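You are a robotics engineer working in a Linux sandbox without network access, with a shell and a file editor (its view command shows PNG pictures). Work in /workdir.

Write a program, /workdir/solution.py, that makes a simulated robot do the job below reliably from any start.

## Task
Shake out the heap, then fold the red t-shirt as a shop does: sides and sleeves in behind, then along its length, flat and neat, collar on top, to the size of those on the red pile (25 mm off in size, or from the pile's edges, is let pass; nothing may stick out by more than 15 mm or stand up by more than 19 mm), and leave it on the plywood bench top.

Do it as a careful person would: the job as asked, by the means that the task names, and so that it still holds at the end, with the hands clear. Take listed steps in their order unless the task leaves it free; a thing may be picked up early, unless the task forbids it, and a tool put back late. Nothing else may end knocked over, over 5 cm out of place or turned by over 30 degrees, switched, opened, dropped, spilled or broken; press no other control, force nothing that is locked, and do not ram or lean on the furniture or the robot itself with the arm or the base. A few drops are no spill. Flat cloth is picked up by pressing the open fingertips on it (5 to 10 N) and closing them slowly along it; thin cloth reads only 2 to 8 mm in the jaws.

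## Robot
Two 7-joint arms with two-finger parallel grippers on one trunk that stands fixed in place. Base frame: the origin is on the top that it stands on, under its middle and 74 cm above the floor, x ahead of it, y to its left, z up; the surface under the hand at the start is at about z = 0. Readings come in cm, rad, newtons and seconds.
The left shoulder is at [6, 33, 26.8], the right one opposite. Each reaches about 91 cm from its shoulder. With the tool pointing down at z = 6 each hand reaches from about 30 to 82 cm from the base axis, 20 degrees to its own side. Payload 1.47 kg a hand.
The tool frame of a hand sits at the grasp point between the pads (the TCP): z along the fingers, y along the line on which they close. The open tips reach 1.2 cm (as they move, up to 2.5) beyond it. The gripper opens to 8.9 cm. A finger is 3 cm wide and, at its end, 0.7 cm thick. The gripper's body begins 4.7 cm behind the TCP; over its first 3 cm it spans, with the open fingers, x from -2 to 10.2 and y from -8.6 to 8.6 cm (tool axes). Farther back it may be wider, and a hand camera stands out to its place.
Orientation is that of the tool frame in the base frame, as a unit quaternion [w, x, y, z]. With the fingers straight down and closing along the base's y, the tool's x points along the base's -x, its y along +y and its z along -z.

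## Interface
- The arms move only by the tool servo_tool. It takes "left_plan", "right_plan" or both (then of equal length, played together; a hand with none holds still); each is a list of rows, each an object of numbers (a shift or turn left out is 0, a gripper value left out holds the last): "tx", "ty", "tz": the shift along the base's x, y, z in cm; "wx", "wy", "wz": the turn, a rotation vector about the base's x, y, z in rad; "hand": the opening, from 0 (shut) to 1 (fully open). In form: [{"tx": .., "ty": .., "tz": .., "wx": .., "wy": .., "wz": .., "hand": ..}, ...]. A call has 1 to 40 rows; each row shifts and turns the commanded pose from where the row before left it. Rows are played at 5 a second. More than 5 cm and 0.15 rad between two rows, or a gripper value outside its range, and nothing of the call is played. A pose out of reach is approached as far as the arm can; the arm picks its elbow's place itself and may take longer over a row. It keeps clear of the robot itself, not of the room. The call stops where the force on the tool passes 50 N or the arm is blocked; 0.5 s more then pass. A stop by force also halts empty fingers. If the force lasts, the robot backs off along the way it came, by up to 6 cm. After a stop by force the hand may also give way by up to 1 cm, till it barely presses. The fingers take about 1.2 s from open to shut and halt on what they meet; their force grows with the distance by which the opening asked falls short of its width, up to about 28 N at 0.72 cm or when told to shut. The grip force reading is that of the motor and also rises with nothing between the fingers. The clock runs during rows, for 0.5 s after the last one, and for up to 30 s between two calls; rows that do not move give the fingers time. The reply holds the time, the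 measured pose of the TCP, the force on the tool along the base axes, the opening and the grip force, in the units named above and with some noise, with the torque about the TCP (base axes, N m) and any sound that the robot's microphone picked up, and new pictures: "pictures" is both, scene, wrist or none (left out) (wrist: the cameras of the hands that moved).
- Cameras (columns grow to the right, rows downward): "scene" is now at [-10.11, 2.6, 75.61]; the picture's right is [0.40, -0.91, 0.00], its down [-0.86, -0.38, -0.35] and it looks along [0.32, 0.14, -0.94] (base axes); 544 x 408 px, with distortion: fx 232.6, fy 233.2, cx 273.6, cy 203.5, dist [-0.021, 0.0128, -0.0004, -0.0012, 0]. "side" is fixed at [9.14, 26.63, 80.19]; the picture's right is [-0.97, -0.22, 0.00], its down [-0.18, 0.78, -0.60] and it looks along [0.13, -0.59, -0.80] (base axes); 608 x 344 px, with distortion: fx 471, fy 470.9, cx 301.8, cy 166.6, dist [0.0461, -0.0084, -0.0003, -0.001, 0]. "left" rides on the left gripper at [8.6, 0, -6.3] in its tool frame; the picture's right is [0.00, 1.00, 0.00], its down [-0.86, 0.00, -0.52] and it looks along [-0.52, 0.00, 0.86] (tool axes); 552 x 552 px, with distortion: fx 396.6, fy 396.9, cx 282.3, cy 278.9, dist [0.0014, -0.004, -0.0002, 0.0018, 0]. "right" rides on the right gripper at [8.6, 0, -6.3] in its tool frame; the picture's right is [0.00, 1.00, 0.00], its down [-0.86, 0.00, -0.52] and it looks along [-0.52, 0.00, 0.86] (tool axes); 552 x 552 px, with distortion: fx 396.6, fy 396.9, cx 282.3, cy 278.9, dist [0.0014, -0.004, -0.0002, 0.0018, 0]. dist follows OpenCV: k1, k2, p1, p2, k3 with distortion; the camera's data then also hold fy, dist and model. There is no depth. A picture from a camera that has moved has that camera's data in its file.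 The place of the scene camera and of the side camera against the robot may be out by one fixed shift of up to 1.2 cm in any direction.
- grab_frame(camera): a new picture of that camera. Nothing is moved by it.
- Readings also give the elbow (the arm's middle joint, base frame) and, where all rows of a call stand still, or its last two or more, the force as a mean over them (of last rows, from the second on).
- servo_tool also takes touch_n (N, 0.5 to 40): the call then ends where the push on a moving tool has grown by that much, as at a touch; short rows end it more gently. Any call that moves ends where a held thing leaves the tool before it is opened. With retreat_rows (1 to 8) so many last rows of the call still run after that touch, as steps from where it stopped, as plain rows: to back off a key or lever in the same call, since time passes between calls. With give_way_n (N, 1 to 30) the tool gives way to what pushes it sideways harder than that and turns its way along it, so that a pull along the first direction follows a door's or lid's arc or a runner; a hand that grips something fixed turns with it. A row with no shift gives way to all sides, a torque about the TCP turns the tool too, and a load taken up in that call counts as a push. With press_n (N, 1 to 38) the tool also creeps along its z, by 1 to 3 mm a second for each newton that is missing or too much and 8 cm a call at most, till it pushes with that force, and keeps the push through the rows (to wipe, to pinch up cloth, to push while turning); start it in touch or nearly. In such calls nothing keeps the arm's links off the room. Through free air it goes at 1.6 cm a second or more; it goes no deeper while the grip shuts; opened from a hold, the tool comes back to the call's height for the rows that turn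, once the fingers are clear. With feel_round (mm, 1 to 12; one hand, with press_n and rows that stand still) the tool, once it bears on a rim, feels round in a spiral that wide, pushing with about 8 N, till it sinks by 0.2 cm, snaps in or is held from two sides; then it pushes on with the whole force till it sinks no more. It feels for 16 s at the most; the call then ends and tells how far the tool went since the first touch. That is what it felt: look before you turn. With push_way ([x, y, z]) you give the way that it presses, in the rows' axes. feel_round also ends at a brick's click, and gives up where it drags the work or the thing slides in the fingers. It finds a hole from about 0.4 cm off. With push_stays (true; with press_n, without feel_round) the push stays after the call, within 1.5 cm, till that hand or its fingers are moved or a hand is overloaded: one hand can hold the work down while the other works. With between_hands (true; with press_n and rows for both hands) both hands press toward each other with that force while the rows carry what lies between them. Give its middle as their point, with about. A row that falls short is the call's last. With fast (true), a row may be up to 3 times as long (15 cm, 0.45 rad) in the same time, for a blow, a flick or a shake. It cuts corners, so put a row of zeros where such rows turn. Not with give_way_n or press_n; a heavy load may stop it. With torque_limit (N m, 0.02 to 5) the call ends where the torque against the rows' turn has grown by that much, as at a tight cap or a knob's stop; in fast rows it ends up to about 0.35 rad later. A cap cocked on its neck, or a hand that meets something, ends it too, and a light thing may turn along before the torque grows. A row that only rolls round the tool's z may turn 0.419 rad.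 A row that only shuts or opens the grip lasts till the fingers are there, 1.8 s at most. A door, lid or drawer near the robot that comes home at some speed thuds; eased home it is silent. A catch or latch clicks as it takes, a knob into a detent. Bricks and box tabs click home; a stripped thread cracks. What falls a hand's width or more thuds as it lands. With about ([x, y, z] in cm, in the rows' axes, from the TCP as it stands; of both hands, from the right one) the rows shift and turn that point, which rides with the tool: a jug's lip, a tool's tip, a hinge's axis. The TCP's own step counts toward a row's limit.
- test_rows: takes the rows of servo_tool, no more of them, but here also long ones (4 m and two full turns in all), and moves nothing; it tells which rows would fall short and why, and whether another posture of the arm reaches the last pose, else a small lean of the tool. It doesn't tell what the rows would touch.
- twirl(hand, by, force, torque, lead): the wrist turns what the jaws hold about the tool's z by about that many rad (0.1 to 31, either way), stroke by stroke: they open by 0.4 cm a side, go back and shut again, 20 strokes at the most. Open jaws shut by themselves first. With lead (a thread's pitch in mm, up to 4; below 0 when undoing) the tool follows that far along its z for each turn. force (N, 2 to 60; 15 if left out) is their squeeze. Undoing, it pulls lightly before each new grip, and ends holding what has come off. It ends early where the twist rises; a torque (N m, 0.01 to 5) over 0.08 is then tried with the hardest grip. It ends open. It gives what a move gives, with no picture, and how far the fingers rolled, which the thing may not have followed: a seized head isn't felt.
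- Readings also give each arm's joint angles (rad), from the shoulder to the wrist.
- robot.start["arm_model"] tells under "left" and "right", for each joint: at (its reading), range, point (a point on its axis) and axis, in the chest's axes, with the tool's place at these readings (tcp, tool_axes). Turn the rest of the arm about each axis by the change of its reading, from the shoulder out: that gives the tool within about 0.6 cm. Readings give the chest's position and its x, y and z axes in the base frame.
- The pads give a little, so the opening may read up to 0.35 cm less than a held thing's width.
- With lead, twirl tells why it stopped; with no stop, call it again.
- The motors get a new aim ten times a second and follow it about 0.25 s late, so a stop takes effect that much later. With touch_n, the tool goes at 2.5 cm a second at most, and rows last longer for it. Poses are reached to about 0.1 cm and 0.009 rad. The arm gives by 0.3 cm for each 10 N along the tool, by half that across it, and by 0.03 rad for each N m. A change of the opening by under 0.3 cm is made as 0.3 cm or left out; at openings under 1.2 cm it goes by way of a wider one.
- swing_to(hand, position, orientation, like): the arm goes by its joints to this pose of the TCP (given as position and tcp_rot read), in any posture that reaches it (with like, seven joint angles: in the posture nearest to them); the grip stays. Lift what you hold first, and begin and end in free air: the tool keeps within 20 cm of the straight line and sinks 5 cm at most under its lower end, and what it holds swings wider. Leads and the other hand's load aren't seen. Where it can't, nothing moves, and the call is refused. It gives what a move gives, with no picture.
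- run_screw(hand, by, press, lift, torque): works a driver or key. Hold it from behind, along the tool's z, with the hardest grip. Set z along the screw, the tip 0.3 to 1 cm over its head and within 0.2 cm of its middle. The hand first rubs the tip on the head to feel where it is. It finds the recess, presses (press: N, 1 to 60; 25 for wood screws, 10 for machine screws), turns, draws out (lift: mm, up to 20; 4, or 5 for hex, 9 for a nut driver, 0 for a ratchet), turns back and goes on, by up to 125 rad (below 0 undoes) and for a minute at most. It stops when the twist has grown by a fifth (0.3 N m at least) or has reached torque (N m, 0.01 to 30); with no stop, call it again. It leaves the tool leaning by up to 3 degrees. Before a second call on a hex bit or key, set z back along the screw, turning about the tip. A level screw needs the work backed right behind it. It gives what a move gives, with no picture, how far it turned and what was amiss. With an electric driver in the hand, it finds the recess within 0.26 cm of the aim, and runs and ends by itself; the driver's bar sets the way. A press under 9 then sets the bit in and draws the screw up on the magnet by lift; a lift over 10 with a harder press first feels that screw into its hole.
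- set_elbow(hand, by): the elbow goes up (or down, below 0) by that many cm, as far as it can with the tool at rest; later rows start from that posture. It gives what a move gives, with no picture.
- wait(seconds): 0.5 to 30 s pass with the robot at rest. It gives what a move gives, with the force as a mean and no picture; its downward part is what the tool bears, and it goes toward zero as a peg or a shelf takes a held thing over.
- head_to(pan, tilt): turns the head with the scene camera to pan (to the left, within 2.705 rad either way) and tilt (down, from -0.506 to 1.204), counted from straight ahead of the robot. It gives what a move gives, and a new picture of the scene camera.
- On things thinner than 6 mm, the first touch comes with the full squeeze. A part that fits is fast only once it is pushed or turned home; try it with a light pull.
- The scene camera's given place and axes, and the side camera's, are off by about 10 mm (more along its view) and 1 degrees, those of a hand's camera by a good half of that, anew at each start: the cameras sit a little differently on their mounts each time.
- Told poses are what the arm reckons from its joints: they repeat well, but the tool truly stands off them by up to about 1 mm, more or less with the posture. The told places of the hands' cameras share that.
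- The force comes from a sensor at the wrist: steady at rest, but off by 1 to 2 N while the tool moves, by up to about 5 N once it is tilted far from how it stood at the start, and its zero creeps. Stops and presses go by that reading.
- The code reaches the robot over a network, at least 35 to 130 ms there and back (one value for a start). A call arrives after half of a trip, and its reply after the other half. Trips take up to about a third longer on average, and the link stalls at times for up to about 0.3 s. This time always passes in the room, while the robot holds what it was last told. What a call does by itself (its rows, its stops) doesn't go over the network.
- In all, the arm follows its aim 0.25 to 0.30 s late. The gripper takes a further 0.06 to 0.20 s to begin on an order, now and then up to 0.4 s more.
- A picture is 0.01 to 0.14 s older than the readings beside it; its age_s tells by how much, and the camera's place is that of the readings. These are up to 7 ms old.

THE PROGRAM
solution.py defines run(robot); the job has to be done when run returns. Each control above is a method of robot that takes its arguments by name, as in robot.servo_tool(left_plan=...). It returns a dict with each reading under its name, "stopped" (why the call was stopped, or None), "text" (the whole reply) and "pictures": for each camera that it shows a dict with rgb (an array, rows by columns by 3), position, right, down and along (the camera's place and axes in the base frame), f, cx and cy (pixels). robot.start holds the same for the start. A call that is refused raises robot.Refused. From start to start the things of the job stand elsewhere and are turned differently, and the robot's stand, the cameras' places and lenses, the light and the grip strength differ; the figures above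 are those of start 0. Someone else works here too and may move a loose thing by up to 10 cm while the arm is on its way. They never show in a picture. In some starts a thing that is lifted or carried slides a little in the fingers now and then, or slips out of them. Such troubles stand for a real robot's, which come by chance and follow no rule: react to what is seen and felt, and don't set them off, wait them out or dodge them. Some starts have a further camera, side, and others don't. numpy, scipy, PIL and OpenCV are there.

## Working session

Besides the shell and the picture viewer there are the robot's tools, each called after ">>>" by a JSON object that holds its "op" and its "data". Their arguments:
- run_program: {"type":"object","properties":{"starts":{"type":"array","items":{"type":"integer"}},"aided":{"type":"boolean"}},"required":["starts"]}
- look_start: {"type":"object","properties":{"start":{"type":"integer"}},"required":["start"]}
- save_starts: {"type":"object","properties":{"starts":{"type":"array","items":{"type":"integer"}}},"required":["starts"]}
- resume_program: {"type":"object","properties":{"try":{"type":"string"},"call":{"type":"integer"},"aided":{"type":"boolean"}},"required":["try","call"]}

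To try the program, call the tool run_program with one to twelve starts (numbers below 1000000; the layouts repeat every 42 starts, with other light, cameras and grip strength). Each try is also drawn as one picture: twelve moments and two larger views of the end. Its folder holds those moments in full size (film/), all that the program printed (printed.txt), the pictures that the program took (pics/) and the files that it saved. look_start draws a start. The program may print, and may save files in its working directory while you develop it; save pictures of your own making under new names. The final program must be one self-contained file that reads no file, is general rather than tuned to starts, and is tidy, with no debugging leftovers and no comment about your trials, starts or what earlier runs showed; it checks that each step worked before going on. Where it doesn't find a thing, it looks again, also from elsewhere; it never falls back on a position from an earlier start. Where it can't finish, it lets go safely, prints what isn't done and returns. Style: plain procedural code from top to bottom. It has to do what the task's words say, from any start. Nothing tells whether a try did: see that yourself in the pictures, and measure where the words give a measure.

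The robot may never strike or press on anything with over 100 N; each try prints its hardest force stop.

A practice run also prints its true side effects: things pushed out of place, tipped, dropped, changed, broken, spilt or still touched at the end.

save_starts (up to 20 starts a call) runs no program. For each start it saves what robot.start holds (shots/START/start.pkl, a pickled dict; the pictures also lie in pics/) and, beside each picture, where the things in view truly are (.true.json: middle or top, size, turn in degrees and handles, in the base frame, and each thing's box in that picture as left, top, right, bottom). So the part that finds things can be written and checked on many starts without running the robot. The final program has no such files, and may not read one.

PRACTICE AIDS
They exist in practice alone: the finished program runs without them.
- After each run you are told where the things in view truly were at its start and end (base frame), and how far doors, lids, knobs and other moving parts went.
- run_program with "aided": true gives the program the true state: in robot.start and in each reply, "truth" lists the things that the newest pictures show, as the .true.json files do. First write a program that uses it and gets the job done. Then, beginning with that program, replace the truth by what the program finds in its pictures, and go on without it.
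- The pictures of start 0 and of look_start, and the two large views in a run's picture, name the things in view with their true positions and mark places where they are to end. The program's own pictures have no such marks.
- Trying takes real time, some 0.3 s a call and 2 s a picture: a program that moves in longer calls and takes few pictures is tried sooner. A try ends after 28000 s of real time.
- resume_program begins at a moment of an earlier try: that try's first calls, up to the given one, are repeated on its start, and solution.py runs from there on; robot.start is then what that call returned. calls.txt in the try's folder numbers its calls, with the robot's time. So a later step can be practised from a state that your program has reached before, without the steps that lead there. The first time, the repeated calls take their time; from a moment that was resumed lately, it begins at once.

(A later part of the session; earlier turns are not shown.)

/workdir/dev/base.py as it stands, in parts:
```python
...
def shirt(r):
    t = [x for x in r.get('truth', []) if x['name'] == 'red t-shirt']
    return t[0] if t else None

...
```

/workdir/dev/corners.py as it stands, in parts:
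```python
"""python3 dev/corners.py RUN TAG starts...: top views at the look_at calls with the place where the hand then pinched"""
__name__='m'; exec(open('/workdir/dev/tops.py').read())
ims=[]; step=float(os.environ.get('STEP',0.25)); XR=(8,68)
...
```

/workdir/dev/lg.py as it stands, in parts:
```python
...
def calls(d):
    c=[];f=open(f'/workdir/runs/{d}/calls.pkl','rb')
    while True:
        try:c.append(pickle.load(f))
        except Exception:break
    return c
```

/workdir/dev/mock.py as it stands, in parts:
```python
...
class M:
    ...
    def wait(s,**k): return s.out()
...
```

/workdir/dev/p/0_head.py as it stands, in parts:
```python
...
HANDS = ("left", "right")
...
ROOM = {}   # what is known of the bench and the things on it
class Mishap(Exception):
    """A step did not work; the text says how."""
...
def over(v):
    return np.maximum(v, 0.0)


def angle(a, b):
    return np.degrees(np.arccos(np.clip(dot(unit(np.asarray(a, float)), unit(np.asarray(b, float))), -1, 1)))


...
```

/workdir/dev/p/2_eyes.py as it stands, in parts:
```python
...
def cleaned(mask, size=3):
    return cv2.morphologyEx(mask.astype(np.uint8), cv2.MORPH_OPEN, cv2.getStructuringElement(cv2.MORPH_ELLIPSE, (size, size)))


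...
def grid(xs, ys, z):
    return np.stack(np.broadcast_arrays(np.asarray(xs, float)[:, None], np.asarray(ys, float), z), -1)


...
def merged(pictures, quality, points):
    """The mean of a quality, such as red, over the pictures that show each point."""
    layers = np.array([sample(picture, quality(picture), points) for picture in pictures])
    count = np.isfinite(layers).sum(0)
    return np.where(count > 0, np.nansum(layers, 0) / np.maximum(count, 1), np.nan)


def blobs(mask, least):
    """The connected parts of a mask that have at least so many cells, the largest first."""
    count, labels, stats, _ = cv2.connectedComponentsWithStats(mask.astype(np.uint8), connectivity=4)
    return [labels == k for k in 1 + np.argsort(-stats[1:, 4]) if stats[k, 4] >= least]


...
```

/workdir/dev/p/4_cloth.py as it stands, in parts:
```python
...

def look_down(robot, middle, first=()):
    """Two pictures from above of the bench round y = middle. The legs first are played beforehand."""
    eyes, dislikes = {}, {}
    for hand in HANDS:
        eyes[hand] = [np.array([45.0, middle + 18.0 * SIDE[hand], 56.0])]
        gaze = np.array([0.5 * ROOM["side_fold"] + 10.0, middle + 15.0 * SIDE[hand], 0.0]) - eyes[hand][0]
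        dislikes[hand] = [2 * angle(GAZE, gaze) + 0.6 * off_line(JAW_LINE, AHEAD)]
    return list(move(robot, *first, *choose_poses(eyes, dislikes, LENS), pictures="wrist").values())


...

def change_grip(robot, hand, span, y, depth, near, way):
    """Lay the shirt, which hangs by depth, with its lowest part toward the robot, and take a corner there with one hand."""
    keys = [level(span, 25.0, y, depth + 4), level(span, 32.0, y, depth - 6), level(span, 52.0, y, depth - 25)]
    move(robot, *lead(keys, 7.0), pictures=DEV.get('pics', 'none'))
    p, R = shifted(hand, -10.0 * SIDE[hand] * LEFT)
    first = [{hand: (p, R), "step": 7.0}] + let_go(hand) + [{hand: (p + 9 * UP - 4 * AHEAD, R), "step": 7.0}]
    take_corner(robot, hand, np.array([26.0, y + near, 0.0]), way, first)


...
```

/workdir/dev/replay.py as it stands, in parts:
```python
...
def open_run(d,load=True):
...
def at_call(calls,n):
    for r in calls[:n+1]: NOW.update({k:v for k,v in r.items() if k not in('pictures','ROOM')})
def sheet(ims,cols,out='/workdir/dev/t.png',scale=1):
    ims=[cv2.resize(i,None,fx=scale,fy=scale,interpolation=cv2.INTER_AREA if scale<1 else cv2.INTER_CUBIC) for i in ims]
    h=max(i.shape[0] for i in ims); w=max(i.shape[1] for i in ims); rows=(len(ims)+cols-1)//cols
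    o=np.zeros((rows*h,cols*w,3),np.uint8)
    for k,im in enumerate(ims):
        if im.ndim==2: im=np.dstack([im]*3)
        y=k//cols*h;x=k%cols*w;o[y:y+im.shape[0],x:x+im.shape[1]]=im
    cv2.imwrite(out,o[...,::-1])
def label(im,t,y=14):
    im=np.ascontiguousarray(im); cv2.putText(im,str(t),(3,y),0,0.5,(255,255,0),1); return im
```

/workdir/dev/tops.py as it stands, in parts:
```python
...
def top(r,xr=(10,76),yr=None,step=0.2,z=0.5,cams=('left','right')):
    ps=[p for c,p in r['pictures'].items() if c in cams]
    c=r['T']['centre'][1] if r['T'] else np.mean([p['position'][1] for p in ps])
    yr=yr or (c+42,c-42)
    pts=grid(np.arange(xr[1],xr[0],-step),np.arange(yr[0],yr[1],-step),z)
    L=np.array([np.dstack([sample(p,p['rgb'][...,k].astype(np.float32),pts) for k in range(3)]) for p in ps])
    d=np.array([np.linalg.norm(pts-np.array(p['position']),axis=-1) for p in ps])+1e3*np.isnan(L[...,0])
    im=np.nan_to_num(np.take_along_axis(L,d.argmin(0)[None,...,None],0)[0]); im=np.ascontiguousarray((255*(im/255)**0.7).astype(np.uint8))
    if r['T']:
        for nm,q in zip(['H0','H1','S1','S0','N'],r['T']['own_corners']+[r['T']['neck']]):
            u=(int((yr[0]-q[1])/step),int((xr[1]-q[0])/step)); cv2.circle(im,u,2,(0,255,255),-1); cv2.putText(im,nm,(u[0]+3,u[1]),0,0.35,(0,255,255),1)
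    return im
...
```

View /workdir/dev/t.png

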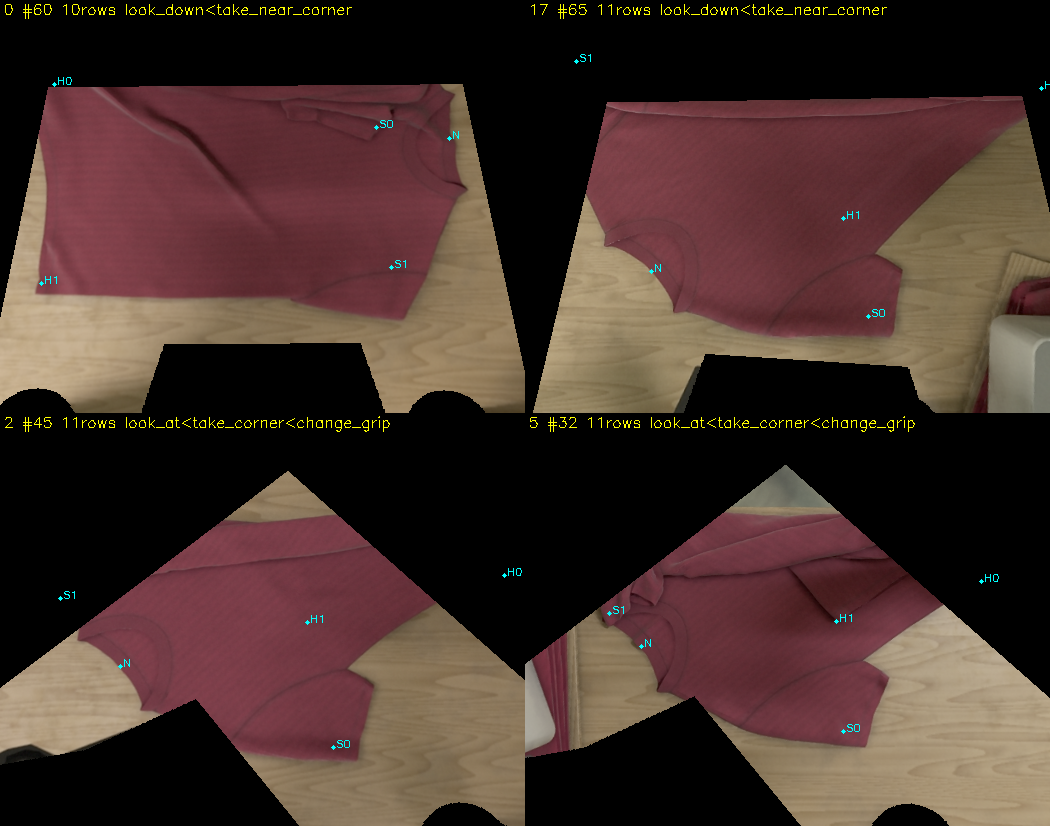

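```bash
cd /workdir; grep -nE 'bench|pile|basket|set down|    B |work' runs/012_start2/log.txt | cut -c1-220 | head -30; for s in 0 1 15 17 21 5 6 11 19 23 39; do echo $s $(grep -E '    B ' runs/012_start$s/log.txt | sed -n '1p;$p' | tr '\n' ' ') $(grep -E "^  pile" runs/012_start$s/log.txt | cut -c1-50); done; python3 - <<'E'
import json,glob
for s in range(42):
    th={}
    for f in glob.glob(f'/workdir/shots/{s}/pics/*.true.json'):
        for t in json.load(open(f))['things']: th[t['name']]=t
    print(s,[(k,v.get('centre') or v.get('top')) for k,v in th.items()])
E
```

```text
5:    B [33.4, 15.3, 4.3] 176.0 tilt 0
28:  bench 73.5 [-96.5  42. ] False heap [ 16.8 -11.3   0. ] 1752 pile [ 14.3 -70.7   0. ] 4600 basket [30.7 16.1  0. ]
45:  pile {'middle': [15.9, -68.5, 0.0], 'axis': [1.0, 0.1, 0.0], 'length': 35.8, 'width': 28.2, 'top': 3.0} 
46:  basket {'middle': [33.34, 14.88, 0.0], 'axis': [1.0, -0.08, 0.0], 'length': 30.22, 'width': 23.07, 'top': 8.8} 
48:  work {'free': array([-48.7,  40. ]), 'way': 1, 'size': (np.float64(36.56163562924831), np.float64(28.23914399494773)), 'middle': np.float64(-8.0), 'side_fold': np.float64(65.5), 'last_fold': 0.0} [-48.7   0.1]
49:  basket choices [33.1, 32.7, 52.0, 51.7, 6.9, 5.1, 6.6, 0.7] heights [0.  2.5 2.5 2.5 2.5 2.5 2.5 2.5 2.5 2.5 2.5 2.5 2.5 2.5 2.5 2.5 2.5 4.7 8.  8.  8.  8.  8.  8.  8.  8.  6.5]
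50:#12 [   61 cpu 1.3] 28.0 8rows carry_basket   
53:#13 [   65 cpu 1.3] 31.3 13rows carry_basket   
55:#14 [   68 cpu 1.3] 33.0 1rows carry_basket   
57:#15 [   79 cpu 1.4] 38.4 26rows carry_basket  WARN {'r short': 17.8} 
59:#16 [   81 cpu 1.4] 39.4 set_elbow carry_basket   
61:#17 [   85 cpu 1.5] 42.1 10rows carry_basket  WARN {'r short': 6.3} 
63:  set down at 2.0899999999999954
64:#18 [   87 cpu 1.5] 43.1 set_elbow carry_basket   
66:#19 [   91 cpu 1.5] 46.2 6rows carry_basket  WARN {'r short': 10.6} 
70:    B [53.3, -63.1, 4.3] 176.0 tilt 0
203:    B [53.3, -63.2, 4.3] 176.0 tilt 0
0 B [46.3, 27.1, 4.3] 151.0 tilt 0 B [17.1, -62.9, 9.0] 151.0 tilt 0 pile {'middle': [19.6, -64.7, 0.0], 'axis': [1.0
1 B [34.3, 27.9, 4.3] -176.0 tilt 0 B [20.8, -69.4, 9.0] -176.0 tilt 0 pile {'middle': [21.2, -69.9, 0.0], 'axis': [1.0
15 B [45.0, 17.1, 4.3] 175.0 tilt 0 B [18.5, -58.0, 9.0] 175.0 tilt 0 pile {'middle': [18.8, -58.5, 0.0], 'axis': [1.0
17 B [36.0, 19.2, 4.3] 177.0 tilt 0 B [11.9, -58.6, 8.9] 177.0 tilt 0 pile {'middle': [12.6, -59.0, 0.0], 'axis': [1.0
21 B [48.5, 15.9, 4.3] -169.0 tilt 0 B [15.4, -67.2, 9.0] -169.0 tilt 0 pile {'middle': [16.0, -67.4, 0.0], 'axis': [1.0
5 B [26.8, -55.6, 4.3] 20.0 tilt 0 B [35.7, 35.2, 9.0] 19.0 tilt 0 pile {'middle': [35.5, 34.9, 0.0], 'axis': [1.0,
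6 B [28.5, -57.2, 4.3] 29.0 tilt 0 B [37.0, 21.3, 9.0] 29.0 tilt 0 pile {'middle': [37.8, 21.3, 0.0], 'axis': [1.0,
11 B [30.0, -20.6, 4.3] 12.0 tilt 0 B [33.6, 61.1, 9.0] 12.0 tilt 0 pile {'middle': [33.4, 61.5, 0.0], 'axis': [1.0,
19 B [30.4, -28.5, 4.3] 20.0 tilt 0 B [32.2, 61.9, 9.0] 19.0 tilt 0 pile {'middle': [32.5, 62.5, 0.0], 'axis': [1.0,
23 B [27.4, -63.3, 4.3] -25.0 tilt 0 B [38.0, 20.9, 8.9] -25.0 tilt 0 pile {'middle': [37.2, 21.0, 0.0], 'axis': [1.0,
39 B [26.0, -59.7, 4.3] 10.0 tilt 0 B [38.8, 32.8, 9.0] 10.0 tilt 0 pile {'middle': [38.5, 32.3, 0.0], 'axis': [1.0,
0 [('plywood bench top', [34.0, -22.0, 0.0]), ('red t-shirt', [18.6, -5.4, 4.6]), ('washing basket', [46.3, 27.1, 4.3])]
1 [('plywood bench top', [34.0, -27.0, 0.0]), ('red t-shirt', [18.7, -10.4, 4.6]), ('folded red t-shirt', [23.3, -68.7, 1.7]), ('shirt board', [22.5, -69.4, 0.4]), ('washing basket', [34.3, 27.9, 4.3])]
2 [('plywood bench top', [34.0, -27.0, 0.0]), ('red t-shirt', [19.4, -11.6, 4.6]), ('washing basket', [33.4, 15.3, 4.3]), ('folded red t-shirt', [18.0, -67.3, 1.7]), ('shirt board', [17.2, -68.1, 0.4])]
3 [('plywood bench top', [34.0, -27.0, 0.0]), ('red t-shirt', [18.4, -9.5, 4.1]), ('washing basket', [37.3, 26.1, 4.3]), ('folded red t-shirt', [23.9, -69.0, 1.7]), ('shirt board', [23.0, -69.5, 0.4])]
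4 [('plywood bench top', [34.0, -27.0, 0.0]), ('red t-shirt', [18.7, -10.4, 4.6]), ('washing basket', [43.2, 15.1, 4.3]), ('folded red t-shirt', [17.3, -64.9, 1.7]), ('shirt board', [16.3, -64.9, 0.4])]
5 [('plywood bench top', [21.0, -8.0, 0.0]), ('red t-shirt', [36.3, -24.6, 4.6]), ('washing basket', [26.8, -55.6, 4.3])]
6 [('plywood bench top', [21.0, -8.0, 0.0]), ('red t-shirt', [36.3, -24.6, 4.6]), ('washing basket', [28.5, -57.2, 4.3]), ('folded red t-shirt', [35.8, 21.6, 1.7]), ('shirt board', [36.7, 22.1, 0.4])]
7 [('plywood bench top', [34.0, -27.0, 0.0]), ('red t-shirt', [19.4, -11.6, 4.6]), ('washing basket', [41.5, 15.5, 4.3]), ('folded red t-shirt', [22.5, -66.2, 1.7]), ('shirt board', [21.9, -66.6, 0.4])]
8 [('plywood bench top', [34.0, -27.0, 0.0]), ('red t-shirt', [19.4, -11.6, 4.6]), ('washing basket', [35.9, 17.7, 4.3]), ('folded red t-shirt', [25.0, -67.3, 1.7]), ('shirt board', [24.2, -68.3, 0.4])]
9 [('plywood bench top', [34.0, -27.0, 0.0]), ('red t-shirt', [18.6, -10.4, 4.6]), ('folded red t-shirt', [20.5, -64.2, 1.7]), ('washing basket', [47.8, 26.0, 4.3]), ('shirt board', [19.5, -63.7, 0.4])]
10 [('plywood bench top', [34.0, -27.0, 0.0]), ('red t-shirt', [19.4, -11.6, 4.6]), ('washing basket', [40.6, 21.1, 4.3]), ('folded red t-shirt', [18.8, -67.5, 1.7]), ('shirt board', [18.1, -68.3, 0.4])]
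11 [('plywood bench top', [21.0, 22.0, 0.0]), ('red t-shirt', [36.4, 5.4, 4.6]), ('folded red t-shirt', [30.4, 61.7, 1.7]), ('washing basket', [30.0, -20.6, 4.3]), ('shirt board', [31.5, 61.6, 0.4])]
12 [('plywood bench top', [34.0, -22.0, 0.0]), ('red t-shirt', [18.4, -4.5, 4.1]), ('washing basket', [29.6, 30.3, 4.3])]
13 [('plywood bench top', [34.0, -27.0, 0.0]), ('red t-shirt', [19.6, -12.5, 4.1]), ('washing basket', [31.3, 19.8, 4.3]), ('folded red t-shirt', [24.8, -64.5, 1.7]), ('shirt board', [24.0, -65.5, 0.4])]
14 [('plywood bench top', [34.0, -27.0, 0.0]), ('red t-shirt', [18.7, -10.4, 4.6]), ('folded red t-shirt', [26.0, -69.1, 1.7]), ('washing basket', [45.9, 18.9, 4.3]), ('shirt board', [25.0, -68.6, 0.4])]
15 [('plywood bench top', [34.0, -27.0, 0.0]), ('red t-shirt', [19.6, -12.5, 4.1]), ('washing basket', [45.0, 17.1, 4.3]), ('folded red t-shirt', [20.1, -59.1, 1.7]), ('shirt board', [19.3, -59.2, 0.4])]
16 [('plywood bench top', [21.0, -8.0, 0.0]), ('red t-shirt', [36.6, -25.5, 4.1]), ('washing basket', [27.7, -56.4, 4.3]), ('folded red t-shirt', [37.4, 34.2, 3.7])]
17 [('plywood bench top', [29.0, -27.0, 0.0]), ('red t-shirt', [14.4, -11.6, 4.6]), ('folded red t-shirt', [14.2, -59.6, 1.7]), ('washing basket', [36.0, 19.2, 4.3]), ('shirt board', [13.5, -60.1, 0.4])]
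18 [('plywood bench top', [34.0, -27.0, 0.0]), ('red t-shirt', [19.6, -12.5, 4.1]), ('washing basket', [43.5, 24.8, 4.3]), ('folded red t-shirt', [17.8, -69.3, 1.7]), ('shirt board', [16.7, -69.3, 0.4])]
19 [('plywood bench top', [21.0, 22.0, 0.0]), ('red t-shirt', [35.4, 7.5, 4.1]), ('folded red t-shirt', [30.4, 62.2, 1.7]), ('shirt board', [31.1, 62.6, 0.4]), ('washing basket', [30.4, -28.5, 4.3])]
20 [('plywood bench top', [34.0, -22.0, 0.0]), ('red t-shirt', [18.4, -4.5, 4.1]), ('washing basket', [34.7, 27.1, 4.3])]
21 [('plywood bench top', [34.0, -27.0, 0.0]), ('red t-shirt', [19.6, -12.5, 4.1]), ('washing basket', [48.5, 15.9, 4.3]), ('folded red t-shirt', [17.7, -66.6, 1.7]), ('shirt board', [16.8, -67.1, 0.4])]
22 [('plywood bench top', [34.0, -27.0, 0.0]), ('red t-shirt', [19.6, -12.5, 4.1]), ('washing basket', [35.7, 16.1, 4.3]), ('folded red t-shirt', [16.5, -64.7, 1.7]), ('shirt board', [15.4, -64.9, 0.4])]
23 [('plywood bench top', [21.0, -18.0, 0.0]), ('red t-shirt', [35.4, -32.5, 4.1]), ('washing basket', [27.4, -63.3, 4.3]), ('folded red t-shirt', [35.6, 21.0, 1.7]), ('shirt board', [36.2, 21.4, 0.4])]
24 [('plywood bench top', [34.0, -27.0, 0.0]), ('red t-shirt', [19.4, -11.6, 4.6]), ('washing basket', [31.2, 18.7, 4.3]), ('folded red t-shirt', [22.4, -70.1, 1.7]), ('shirt board', [21.4, -69.7, 0.4])]
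25 [('plywood bench top', [21.0, 2.0, 0.0]), ('red t-shirt', [36.6, -15.5, 4.1]), ('washing basket', [30.7, -53.6, 4.3])]
26 [('plywood bench top', [34.0, -27.0, 0.0]), ('red t-shirt', [19.6, -12.5, 4.1]), ('washing basket', [40.9, 20.2, 4.3]), ('folded red t-shirt', [24.6, -65.6, 1.7]), ('shirt board', [23.8, -65.8, 0.4])]
27 [('plywood bench top', [34.0, -17.0, 0.0]), ('red t-shirt', [18.6, -0.4, 4.6]), ('washing basket', [33.4, 27.5, 4.3])]
28 [('plywood bench top', [34.0, -27.0, 0.0]), ('red t-shirt', [19.6, -12.5, 4.1]), ('folded red t-shirt', [23.3, -64.8, 1.7]), ('shirt board', [22.6, -65.6, 0.4]), ('washing basket', [29.1, 22.4, 4.3])]
29 [('plywood bench top', [34.0, -27.0, 0.0]), ('red t-shirt', [18.4, -9.5, 4.1]), ('washing basket', [42.2, 22.8, 4.3]), ('folded red t-shirt', [20.5, -65.0, 1.7]), ('shirt board', [19.7, -66.0, 0.4])]
30 [('plywood bench top', [34.0, -27.0, 0.0]), ('red t-shirt', [18.7, -10.4, 4.6]), ('folded red t-shirt', [26.2, -66.0, 1.7]), ('shirt board', [25.5, -66.4, 0.4]), ('washing basket', [47.4, 25.9, 4.3])]
31 [('plywood bench top', [34.0, -27.0, 0.0]), ('red t-shirt', [18.4, -9.5, 4.1]), ('washing basket', [37.8, 29.2, 4.3])]
32 [('plywood bench top', [34.0, -27.0, 0.0]), ('red t-shirt', [19.4, -11.6, 4.6]), ('washing basket', [32.6, 18.8, 4.3]), ('folded red t-shirt', [24.7, -69.8, 1.7])]
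33 [('plywood bench top', [34.0, -27.0, 0.0]), ('red t-shirt', [19.4, -11.6, 4.6]), ('washing basket', [44.9, 16.4, 4.3]), ('folded red t-shirt', [19.0, -67.7, 1.7]), ('shirt board', [18.1, -67.3, 0.4])]
34 [('plywood bench top', [34.0, -27.0, 0.0]), ('red t-shirt', [18.4, -9.5, 4.1]), ('folded red t-shirt', [18.6, -62.7, 1.7])]
35 [('plywood bench top', [34.0, -27.0, 0.0]), ('red t-shirt', [19.4, -11.6, 4.6]), ('folded red t-shirt', [23.0, -67.0, 1.7]), ('shirt board', [22.2, -67.1, 0.4]), ('washing basket', [40.4, 24.9, 4.3])]
36 [('plywood bench top', [34.0, -27.0, 0.0]), ('red t-shirt', [19.6, -12.5, 4.1]), ('folded red t-shirt', [25.8, -65.8, 1.7]), ('washing basket', [46.9, 26.4, 4.3]), ('shirt board', [24.8, -65.6, 0.4])]
37 [('plywood bench top', [21.0, 2.0, 0.0]), ('red t-shirt', [36.6, -15.5, 4.1]), ('washing basket', [28.8, -50.5, 4.3])]
38 [('plywood bench top', [34.0, -22.0, 0.0]), ('red t-shirt', [19.4, -6.6, 4.6]), ('folded red t-shirt', [26.7, -60.2, 1.7]), ('shirt board', [25.9, -61.1, 0.4]), ('washing basket', [32.9, 25.1, 4.3])]
39 [('plywood bench top', [21.0, -8.0, 0.0]), ('red t-shirt', [35.4, -22.5, 4.1]), ('washing basket', [26.0, -59.7, 4.3]), ('folded red t-shirt', [35.9, 31.5, 1.7])]
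40 [('plywood bench top', [34.0, -22.0, 0.0]), ('red t-shirt', [18.4, -4.5, 4.1]), ('washing basket', [37.4, 28.8, 4.3]), ('folded red t-shirt', [18.6, -60.0, 1.7]), ('shirt board', [17.8, -60.2, 0.4])]
41 [('plywood bench top', [34.0, -22.0, 0.0]), ('red t-shirt', [19.6, -7.5, 4.1]), ('washing basket', [45.4, 26.6, 4.3])]
```

```bash
cd /workdir; sed -n 49,70p runs/012_start2/log.txt | cut -c1-200; echo; grep -n -B8 -A8 '^#26 ' runs/012_start21/log.txt | cut -c1-220; grep -n -B6 'no room' runs/012_start21/log.txt | cut -c1-200 | head -30
```

```text
  basket choices [33.1, 32.7, 52.0, 51.7, 6.9, 5.1, 6.6, 0.7] heights [0.  2.5 2.5 2.5 2.5 2.5 2.5 2.5 2.5 2.5 2.5 2.5 2.5 2.5 2.5 2.5 2.5 4.7 8.  8.  8.  8.  8.  8.  8.  8.  6.5]
#12 [   61 cpu 1.3] 28.0 8rows carry_basket   
    l [40.04, 38.01, 61.99] F [0.4, -0.1, 0.1] w 0.0/21.3 q [0.1, -0.1, -0.1, 1.0, -0.2, 2.1, 0.2] el [8, 33, 57] off 0 tilt 13
    r [32.36, 3.92, 13.01] F [0.2, -0.1, -0.2] w 4.99/0.0 q [-0.9, -0.3, 1.9, 2.2, 0.3, 0.8, 0.8] el [5, -23, 55] off 7 tilt 0
#13 [   65 cpu 1.3] 31.3 13rows carry_basket   
    r [32.59, 3.9, 7.04] F [0.3, 0.3, 0.2] w 4.99/0.1 q [-1.1, -0.4, 2.1, 2.3, 0.6, 0.7, 0.6] el [4, -18, 53] off 10 tilt 0
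#14 [   68 cpu 1.3] 33.0 1rows carry_basket   
    r [32.53, 3.86, 7.07] F [0.31, 0.15, -0.12] w 0.41/26.1 q [-1.1, -0.4, 2.1, 2.3, 0.6, 0.7, 0.6] el [4, -18, 52] off 10 tilt 0
#15 [   79 cpu 1.4] 38.4 26rows carry_basket  WARN {'r short': 17.8} 
    r [52.47, -74.27, 14.18] F [0.0, -0.1, -3.0] w 0.41/26.4 q [-3.1, -1.3, 1.6, 1.4, 1.3, 1.6, -1.2] el [34, -36, 35] off 21 tilt 0
#16 [   81 cpu 1.4] 39.4 set_elbow carry_basket   
    r [52.46, -74.27, 14.17] F [-0.1, -0.1, -2.6] w 0.41/25.5 q [-3.1, -1.2, 1.6, 1.4, 1.2, 1.6, -1.2] el [34, -36, 36] off 21 tilt 1
#17 [   85 cpu 1.5] 42.1 10rows carry_basket  WARN {'r short': 6.3} 
    r [52.49, -74.23, 9.09] F [0.0, 0.2, -2.7] w 0.41/25.7 q [-3.0, -1.3, 1.7, 1.4, 1.3, 1.5, -1.2] el [35, -35, 34] off 22 tilt 0
  set down at 2.0899999999999954
#18 [   87 cpu 1.5] 43.1 set_elbow carry_basket   
    r [52.49, -74.25, 9.14] F [0.1, 0.1, -2.6] w 0.41/26.7 q [-3.1, -1.2, 1.8, 1.4, 1.2, 1.4, -1.2] el [34, -36, 36] off 20 tilt 0
#19 [   91 cpu 1.5] 46.2 6rows carry_basket  WARN {'r short': 10.6} 
    r [52.66, -74.18, 15.06] F [0.0, -0.4, 0.0] w 5.04/0.1 q [-3.1, -1.2, 1.6, 1.4, 1.2, 1.6, -1.2] el [34, -36, 36] off 20 tilt 0
#20 [   94 cpu 1.5] 47.6 head_to    
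    T [[29.2, -15.9, 0.2], [26.0, -14.0, 0.2], [29.0, -7.7, 3.0], [28.9, -9.0, 0.4]] neck [13.5, -9.5, 7.9] open 0.12 top 14.1 
    B [53.3, -63.1, 4.3] 176.0 tilt 0

84-  corner [26.8 -2.   0. ] [ 0.6 -0.8  0. ]
85-#24 [  489 cpu 2.6] 68.1 7rows pinch<take_corner<take_lowest   
86-    l [28.38, -4.19, 3.12] F [0.2, -0.2, 0.5] w 4.46/0.0 q [0.4, 0.3, 0.6, 2.4, -0.3, 0.5, 0.4] el [17, 25, 53] off 5 tilt 0
87-    T [[26.3, -2.2, 0.9], [49.1, -15.5, 0.5], [57.7, -34.3, 33.6], [42.5, -6.3, 0.1]] neck [47.7, -35.4, 4.8] open 0.19 top 36.8 
88-#25 [  552 cpu 2.7] 71.2 4rows pinch<take_corner<take_lowest   
89-    l [28.47, -4.45, 2.65] F [0.25, -0.41, 5.75] w 0.43/27.8 q [0.4, 0.3, 0.6, 2.4, -0.4, 0.5, 0.4] el [17, 25, 53] off 5 tilt 0
90-    T [[26.8, -2.5, 1.4], [49.1, -15.5, 0.5], [57.7, -34.3, 33.6], [42.5, -6.3, 0.1]] neck [47.7, -35.4, 4.8] open 0.19 top 36.8 
91-  grip left H0 2.8
92:#26 [  782 cpu 3.4] 74.6 29rows look_at<take_corner<take_lowest stopped in row 8 (left hand): the force on the tool passed its limit at 50 N (the readings are from after the stop); the commanded pose is now the measur
93-    l [27.94, -7.84, 24.66] F [0.5, -0.8, 0.0] w 0.32/28.0 q [0.4, -0.0, 0.7, 2.0, 0.0, 1.2, 0.4] el [8, 29, 56] off 0 tilt 1
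94-    r [49.96, -45.2, 39.57] F [-1.3, -4.0, 2.4] w 3.49/0.1 q [0.0, -0.1, -0.3, 1.6, -0.0, 1.6, -0.0] el [10, -34, 56] off 0 tilt 0
95-    T [[25.8, -6.3, 21.2], [49.1, -15.5, 0.5], [57.0, -36.7, 26.6], [42.5, -6.3, 0.1]] neck [48.6, -36.4, 0.2] open 0.19 top 27.1 
96-MISHAP a move stopped in row 8 (left hand): the force on the tool passed its limit at 50 N (the readings are from after the stop)
97-#27 [  809 cpu 3.5] 75.5 1rows    
98-    T [[25.8, -6.3, 21.2], [49.1, -15.5, 0.5], [54.7, -44.4, 0.2], [42.5, -6.3, 0.1]] neck [48.6, -36.4, 0.2] open 0.23 top 22.9 
99-STATE 75.5 ['left']
100-#28 [  960 cpu 4.1] 82.7 26rows look_at<take_corner<take_lowest   
238-#60 [ 2847 cpu 9.9] 190.4 4rows pinch<take_near_side<fold_near_side   
239-    l [37.94, 5.13, 2.93] F [1.77, 0.04, 5.93] w 0.36/28.0 q [0.9, 0.3, -0.1, 2.3, -0.2, 0.7, -0.6] el [15, 22, 53] off 1 tilt 13
240-    r [61.41, -40.74, 2.95] F [1.12, 0.67, 5.93] w 0.76/24.6 q [-0.2, 0.6, 0.1, 1.9, -0.1, 0.7, 1.5] el [26, -37, 49] off 2 tilt 1
241-    T [[39.7, 10.7, 0.2], [55.9, 16.5, 0.4], [60.7, -36.1, 0.1], [71.4, -4.2, 3.3]] neck [60.6, -32.1, 0.7] open 0.35 top 5.9 
242-  flap left 1.8561948475770755
243-  flap right -17.801460290472416
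244:MISHAP the right arm has no room
```

```bash
cd /workdir; export OPENBLAS_NUM_THREADS=1; COLS=5 STEP=0.25 python3 dev/tops.py 012 '0:@look_at<take_corner<change 1:@look_at<take_corner<change 2:@look_at<take_corner<change 15:@look_at<take_corner<change 17:@look_at<take_corner<change 21:@look_at<take_corner<change 5:@look_at<take_corner<change 6:@look_at<take_corner<change 11:@look_at<take_corner<change 19:@look_at<take_corner<change 23:@look_at<take_corner<change 39:@look_at<take_corner<change'
```

```text
(no output)
```

View /workdir/dev/t.png

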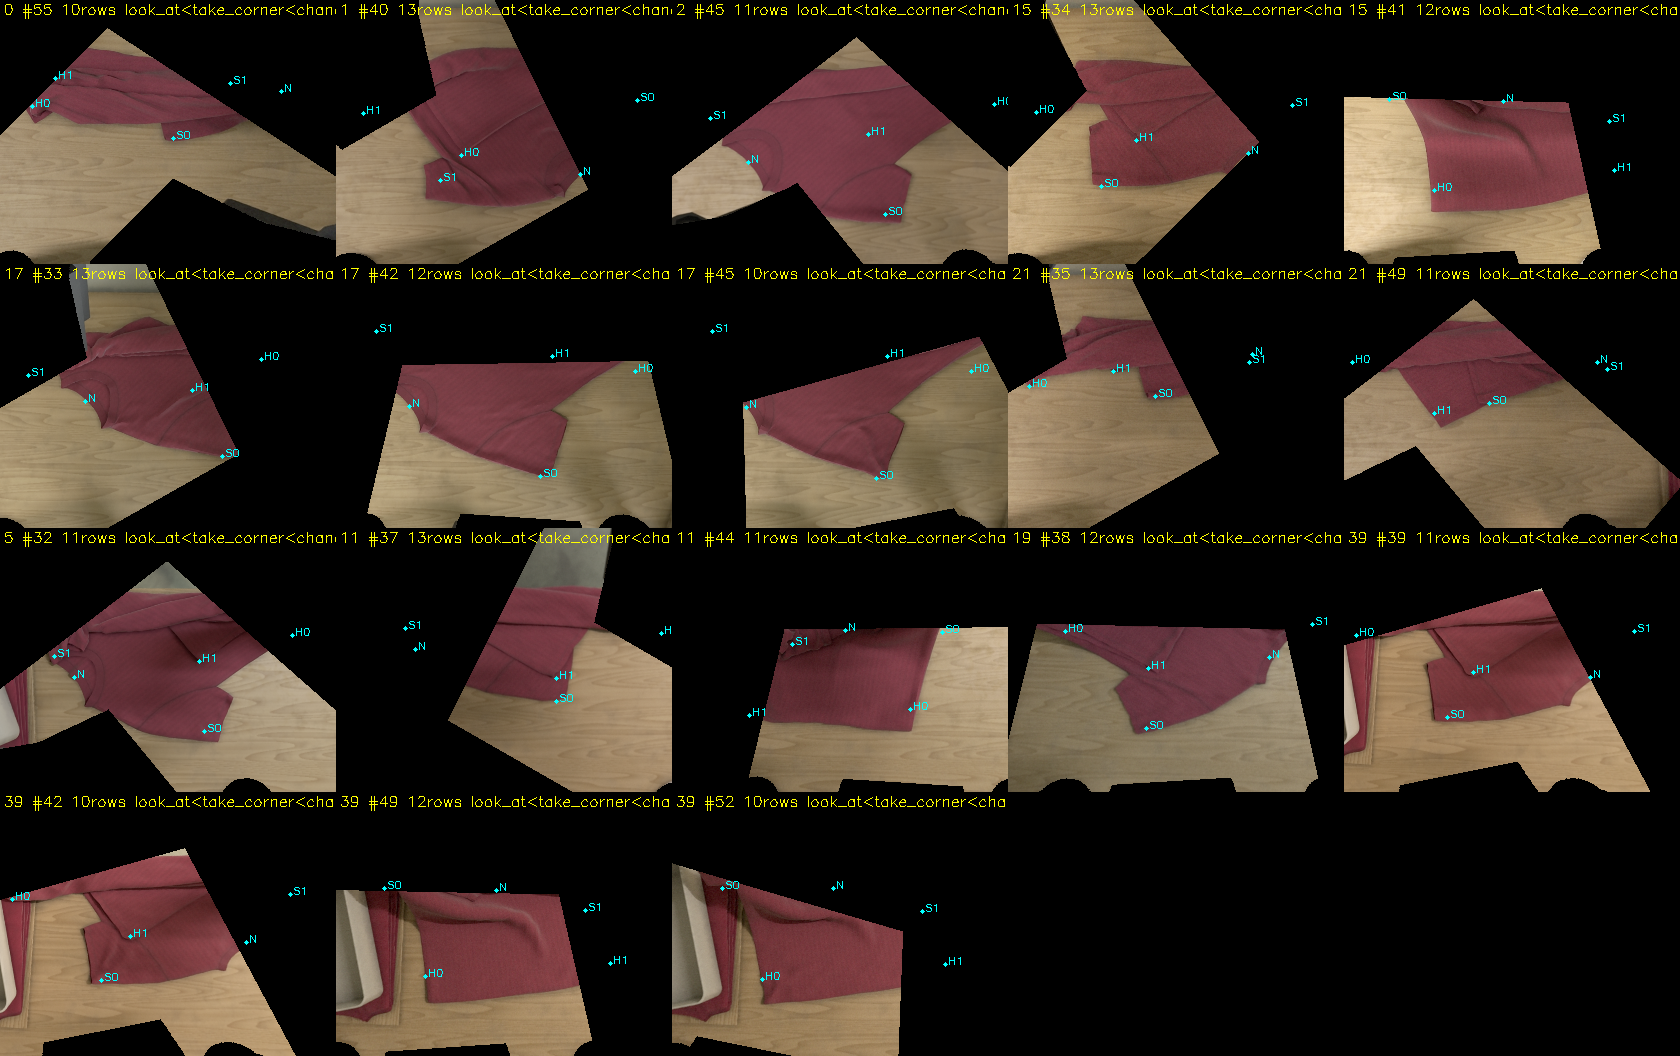

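```bash
cd /workdir; cp solution.py dev/sol_012.py; cat > solution.py <<'E'
import time
def run(robot):
    print("begin", time.time())
    for _ in range(3):
        robot.wait(seconds=8)
    print("end", time.time())
E
```

```text
(no output)
```

>>> {"op": "run_program", "data": {"starts": [1], "aided": true}}

```text
start 1: the program ran to its end; ended at 26 s after 3 calls; force stops 0; side effects: none; picture: runs/013_start1/film.png
truly, at the start (base frame, cm): plywood bench top top [34.0, -27.0, 0.0], turned -90.0 degrees; red t-shirt middle [18.7, -10.4, 4.6], its own corners (two of the hem, then the upper outer ends) [[8.8, -6.1, 0.2], [12.0, -8.0, 0.2], [9.0, -14.3, 3.0], [9.1, -13.0, 0.4]], the middle of its top edge [24.5, -12.5, 7.9], 13% lying open; folded red t-shirt middle [21.9, -69.8, 3.7], turned -84.0 degrees; folded red t-shirt middle [23.3, -68.7, 1.7], turned -87.0 degrees; shirt board middle [22.5, -69.4, 0.4], turned -85.0 degrees; washing basket middle [34.3, 27.9, 4.3], turned -176.0 degrees
truly, at the end (base frame, cm): plywood bench top top [34.0, -27.0, 0.0], turned -90.0 degrees; red t-shirt middle [18.7, -10.4, 4.6], its own corners (two of the hem, then the upper outer ends) [[8.8, -6.1, 0.2], [12.0, -8.0, 0.2], [9.0, -14.3, 3.0], [9.1, -13.0, 0.4]], the middle of its top edge [24.5, -12.5, 7.9], 13% lying open; folded red t-shirt middle [21.9, -69.8, 3.7], turned -84.0 degrees; folded red t-shirt middle [23.3, -68.7, 1.7], turned -87.0 degrees; shirt board middle [22.5, -69.4, 0.4], turned -85.0 degrees; washing basket middle [34.3, 27.9, 4.3], turned -176.0 degrees
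begin 1798293078.824889
end 1798293100.1731126
```

>>> {"op": "run_program", "data": {"starts": [2], "aided": true}}

```text
start 2: the program ran to its end; ended at 26 s after 3 calls; force stops 0; side effects: none; picture: runs/014_start2/film.png
truly, at the start (base frame, cm): plywood bench top top [34.0, -27.0, 0.0], turned -90.0 degrees; red t-shirt middle [19.4, -11.6, 4.6], its own corners (two of the hem, then the upper outer ends) [[29.2, -15.9, 0.2], [26.0, -14.0, 0.2], [29.0, -7.7, 3.0], [28.9, -9.0, 0.4]], the middle of its top edge [13.5, -9.5, 7.9], 12% lying open; washing basket middle [33.4, 15.3, 4.3], turned 176.0 degrees; folded red t-shirt middle [16.5, -68.6, 3.7], turned -83.0 degrees; folded red t-shirt middle [18.0, -67.3, 1.7], turned -86.0 degrees; shirt board middle [17.2, -68.1, 0.4], turned -84.0 degrees
truly, at the end (base frame, cm): plywood bench top top [34.0, -27.0, 0.0], turned -90.0 degrees; red t-shirt middle [19.4, -11.6, 4.6], its own corners (two of the hem, then the upper outer ends) [[29.2, -15.9, 0.2], [26.0, -14.0, 0.2], [29.0, -7.7, 3.0], [28.9, -9.0, 0.4]], the middle of its top edge [13.5, -9.5, 7.9], 12% lying open; washing basket middle [33.4, 15.3, 4.3], turned 176.0 degrees; folded red t-shirt middle [16.5, -68.6, 3.7], turned -83.0 degrees; folded red t-shirt middle [18.0, -67.3, 1.7], turned -86.0 degrees; shirt board middle [17.2, -68.1, 0.4], turned -84.0 degrees
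begin 1798293150.2786257
end 1798293170.1397648
```

```bash
cd /workdir; ls runs | tail -3; cat runs/013*/printed.txt runs/014*/printed.txt
```

```text
012_start6
013_start1
014_start2
begin 1798293078.824889
end 1798293100.1731126
begin 1798293150.2786257
end 1798293170.1397648
```

```bash
cd /workdir; cp dev/sol_012.py solution.py; cp dev/p/4_cloth.py dev/old2_4_cloth.py; cat > dev/p/4_shirt.py <<'E'


# ---------------------------------------------------------------- reading the lying shirt
# Places on the bench are complex numbers here, x + iy; so are places on the shirt: up from the hem + i * across.

CUT = np.array([0, 24j, 40 + 24j, 38 + 28.5j, 50 + 37j, 62 + 21.5j, 68.5 + 8j, 67 + 4.5j, 66.3])   # half the shirt's outline


def flat(p):
    return np.asarray(p)[..., 0] + 1j * np.asarray(p)[..., 1]


def solid(z, height=0.0):
    return np.stack(np.broadcast_arrays(np.real(z), np.imag(z), height), -1).astype(float)


def traced(corners):
    """Points 1 cm apart round a clockwise outline, and the outward direction at each."""
    corners = np.r_[corners, corners[0]]
    along = np.r_[0, np.cumsum(abs(np.diff(corners)))]
    points = np.interp(np.arange(0.5, along[-1]), along, corners)
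    ahead = np.roll(points, -1) - np.roll(points, 1)
    return points, 1j * ahead / (abs(ahead) + 1e-9)


OUTLINE, OUTWARD = traced(np.r_[CUT, CUT[-2:0:-1].conj()])
TELLING = np.where(OUTLINE.real > 60, 1.0, np.where(abs(OUTLINE.imag) > 24.2, 0.7, 0.4))   # how much a part tells of the shirt's place


def shirt_in(pictures):
    """The places on the bench that the shirt covers, and its rim as far as that is in view."""
    points = grid(np.arange(5.0, ROOM["far"] + 8, 0.25), np.arange(*ROOM["ends"], 0.25), 0.4)
    low, high = ROOM["boxes"]["pile"]
    reds = np.where(((points > low - 1.0) & (points < high + 1.0)).all(-1), np.nan, merged(pictures, red, points))
    parts = blobs(cleaned(reds > 0.45, 3), 1000)
    if not parts:
        raise Mishap("the shirt was not seen")
    mask, places = parts[0].astype(np.uint8), flat(points)
    columns, rows = max(cv2.findContours(mask, cv2.RETR_EXTERNAL, cv2.CHAIN_APPROX_NONE)[0], key=len)[:, 0].T
    rim, outward = traced(cv2.blur(np.c_[places[rows, columns].real, places[rows, columns].imag], (1, 3)) @ [1, 1j])
    cells = (rim - places[0, 0]) / 0.25
    cells = np.round(cells.real).astype(int), np.round(cells.imag).astype(int)
    seen = cv2.dilate(np.isnan(reds).astype(np.uint8), np.ones((7, 7), np.uint8))[cells] == 0
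    disc = cv2.getStructuringElement(cv2.MORPH_ELLIPSE, (41, 41)).astype(np.float32)
    fill = cv2.filter2D(mask.astype(np.float32), -1, disc / disc.sum(), borderType=cv2.BORDER_CONSTANT)[cells]
    if seen.sum() < 20:
        raise Mishap("the shirt's rim was not seen")
    return {"places": places[parts[0]], "rim": rim[seen], "outward": outward[seen], "fill": fill[seen], "pictures": pictures}


def settle(shirt, weights, origin, turn):
    """Shift and turn the weighted parts of the outline onto the rim. Gives the new origin and turn, and how well each point fits."""
    points, outward = OUTLINE[weights > 0], OUTWARD[weights > 0]
    fits = np.zeros(len(OUTLINE))
    for reach in (3.0, 3.0, 2.0, 2.0, 1.5, 1.5):
        placed = origin + turn * points
        gaps = abs(placed[:, None] - shirt["rim"]) + 6 * over(abs(turn * outward[:, None] - shirt["outward"]) - 0.45)
        nearest = gaps.argmin(1)
        fits[weights > 0] = 1 / (1 + (gaps.min(1) / reach) ** 4)
        normal, pivot, trust = shirt["outward"][nearest].conj(), placed.mean(), (weights * fits)[weights > 0]
        effects = np.c_[normal.real, -normal.imag, (0.05j * (placed - pivot) * normal).real]
        step = np.linalg.solve(effects.T * trust @ effects + 0.3 * np.eye(3), effects.T * trust @ ((shirt["rim"][nearest] - placed) * normal).real)
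        origin, turn = pivot + step[0] + 1j * step[1] + (origin - pivot) * np.exp(0.05j * step[2]), turn * np.exp(0.05j * step[2])
    return origin, turn, fits


def placings(shirt):
    """The likeliest ways in which the whole outline may lie along parts of the rim, as origin and turn."""
    pivot = 50.0
    needed = shirt["outward"][:, None] / OUTWARD
    rim, point = np.indices(needed.shape).reshape(2, -1)
    steps = np.round(np.degrees(np.angle(needed.ravel())) / 4).astype(int)
    corner, votes = shirt["rim"].mean() - 60 - 60j, np.zeros(90 * 120 * 120)
    for slant in range(-4, 5):
        step = (steps + slant) % 90
        place = shirt["rim"][rim] - np.exp(1j * np.radians(4 * np.arange(90)))[step] * (OUTLINE[point] - pivot) - corner
        cell = (step * 120 + np.clip(place.real, 0, 119).astype(int)) * 120 + np.clip(place.imag, 0, 119).astype(int)
        votes += np.bincount(cell, TELLING[point], len(votes))
    votes = np.array([cv2.GaussianBlur(layer, (0, 0), 1.0)[3:-3, 3:-3] for layer in votes.reshape(90, 120, 120).astype(np.float32)])
    found = []
    for _ in range(6):
        step, row, column = np.unravel_index(votes.argmax(), votes.shape)
        turn = np.exp(1j * np.radians(4 * step))
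        found.append((corner + row + 3.5 + 1j * (column + 3.5) - pivot * turn, turn))
        votes[np.arange(step - 4, step + 5) % 90, max(row - 9, 0):row + 10, max(column - 9, 0):column + 10] = 0
    return found
E
cat > dev/fit.py <<'E'
__name__='m'; exec(open('/workdir/dev/tops.py').read()); exec(open('/workdir/dev/p/4_shirt.py').read())
import time
def lays(runs):
    for d in sorted(glob.glob('/workdir/runs/*')):
        if os.path.basename(d)[:3] not in runs or not os.path.exists(d+'/calls.pkl'): continue
        calls=open_run(d)
        for r in calls:
            if ('look_down' in r['tag'] or 'change_grip' in r['tag'] and 'look' in r['tag']) and 'pick_up' not in r['tag'] and any(c in HANDS for c in r['pictures']):
                at_call(calls,r['n']); yield os.path.basename(d).replace('_start','_'),r
def draw(r,step=0.25,XR=(10,74)):
    c=np.mean([p['position'][1] for k,p in r['pictures'].items() if k in HANDS]); yr=(c+42,c-42)
    im=top(r,XR,yr,step)
    def dotat(z,col,rad=1):
        for q in np.atleast_1d(z): cv2.circle(im,(int((yr[0]-q.imag)/step),int((XR[1]-q.real)/step)),rad,col,-1)
    return im,dotat
E
cat > dev/f1.py <<'E'
exec(open('/workdir/dev/fit.py').read())
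ims=[]
for name,r in lays(sys.argv[1].split(',')):
    try: shirt=shirt_in([p for c,p in r['pictures'].items() if c in HANDS])
    except Mishap as m: print(name,r['n'],m); continue
    t=time.time(); c=[settle(shirt,TELLING,*p) for p in placings(shirt)]; c.sort(key=lambda c:-c[2]@TELLING); dt=time.time()-t
    o,tn,f=c[0]; im,dotat=draw(r)
    dotat((o+tn*OUTLINE)[f>0.5],(0,255,0)); dotat((o+tn*OUTLINE)[f<=0.5],(255,255,255),0)
    ims.append(label(im,f'{name} #{r["n"]} {f@TELLING:.0f} {c[1][2]@TELLING:.0f}'))
print(len(ims),dt)
k=int(os.environ.get('K',0)); sheet(ims[k:k+30],6,scale=0.85)
E
export OPENBLAS_NUM_THREADS=1; python3 dev/f1.py 012
```

```text
36 0.023790836334228516
```

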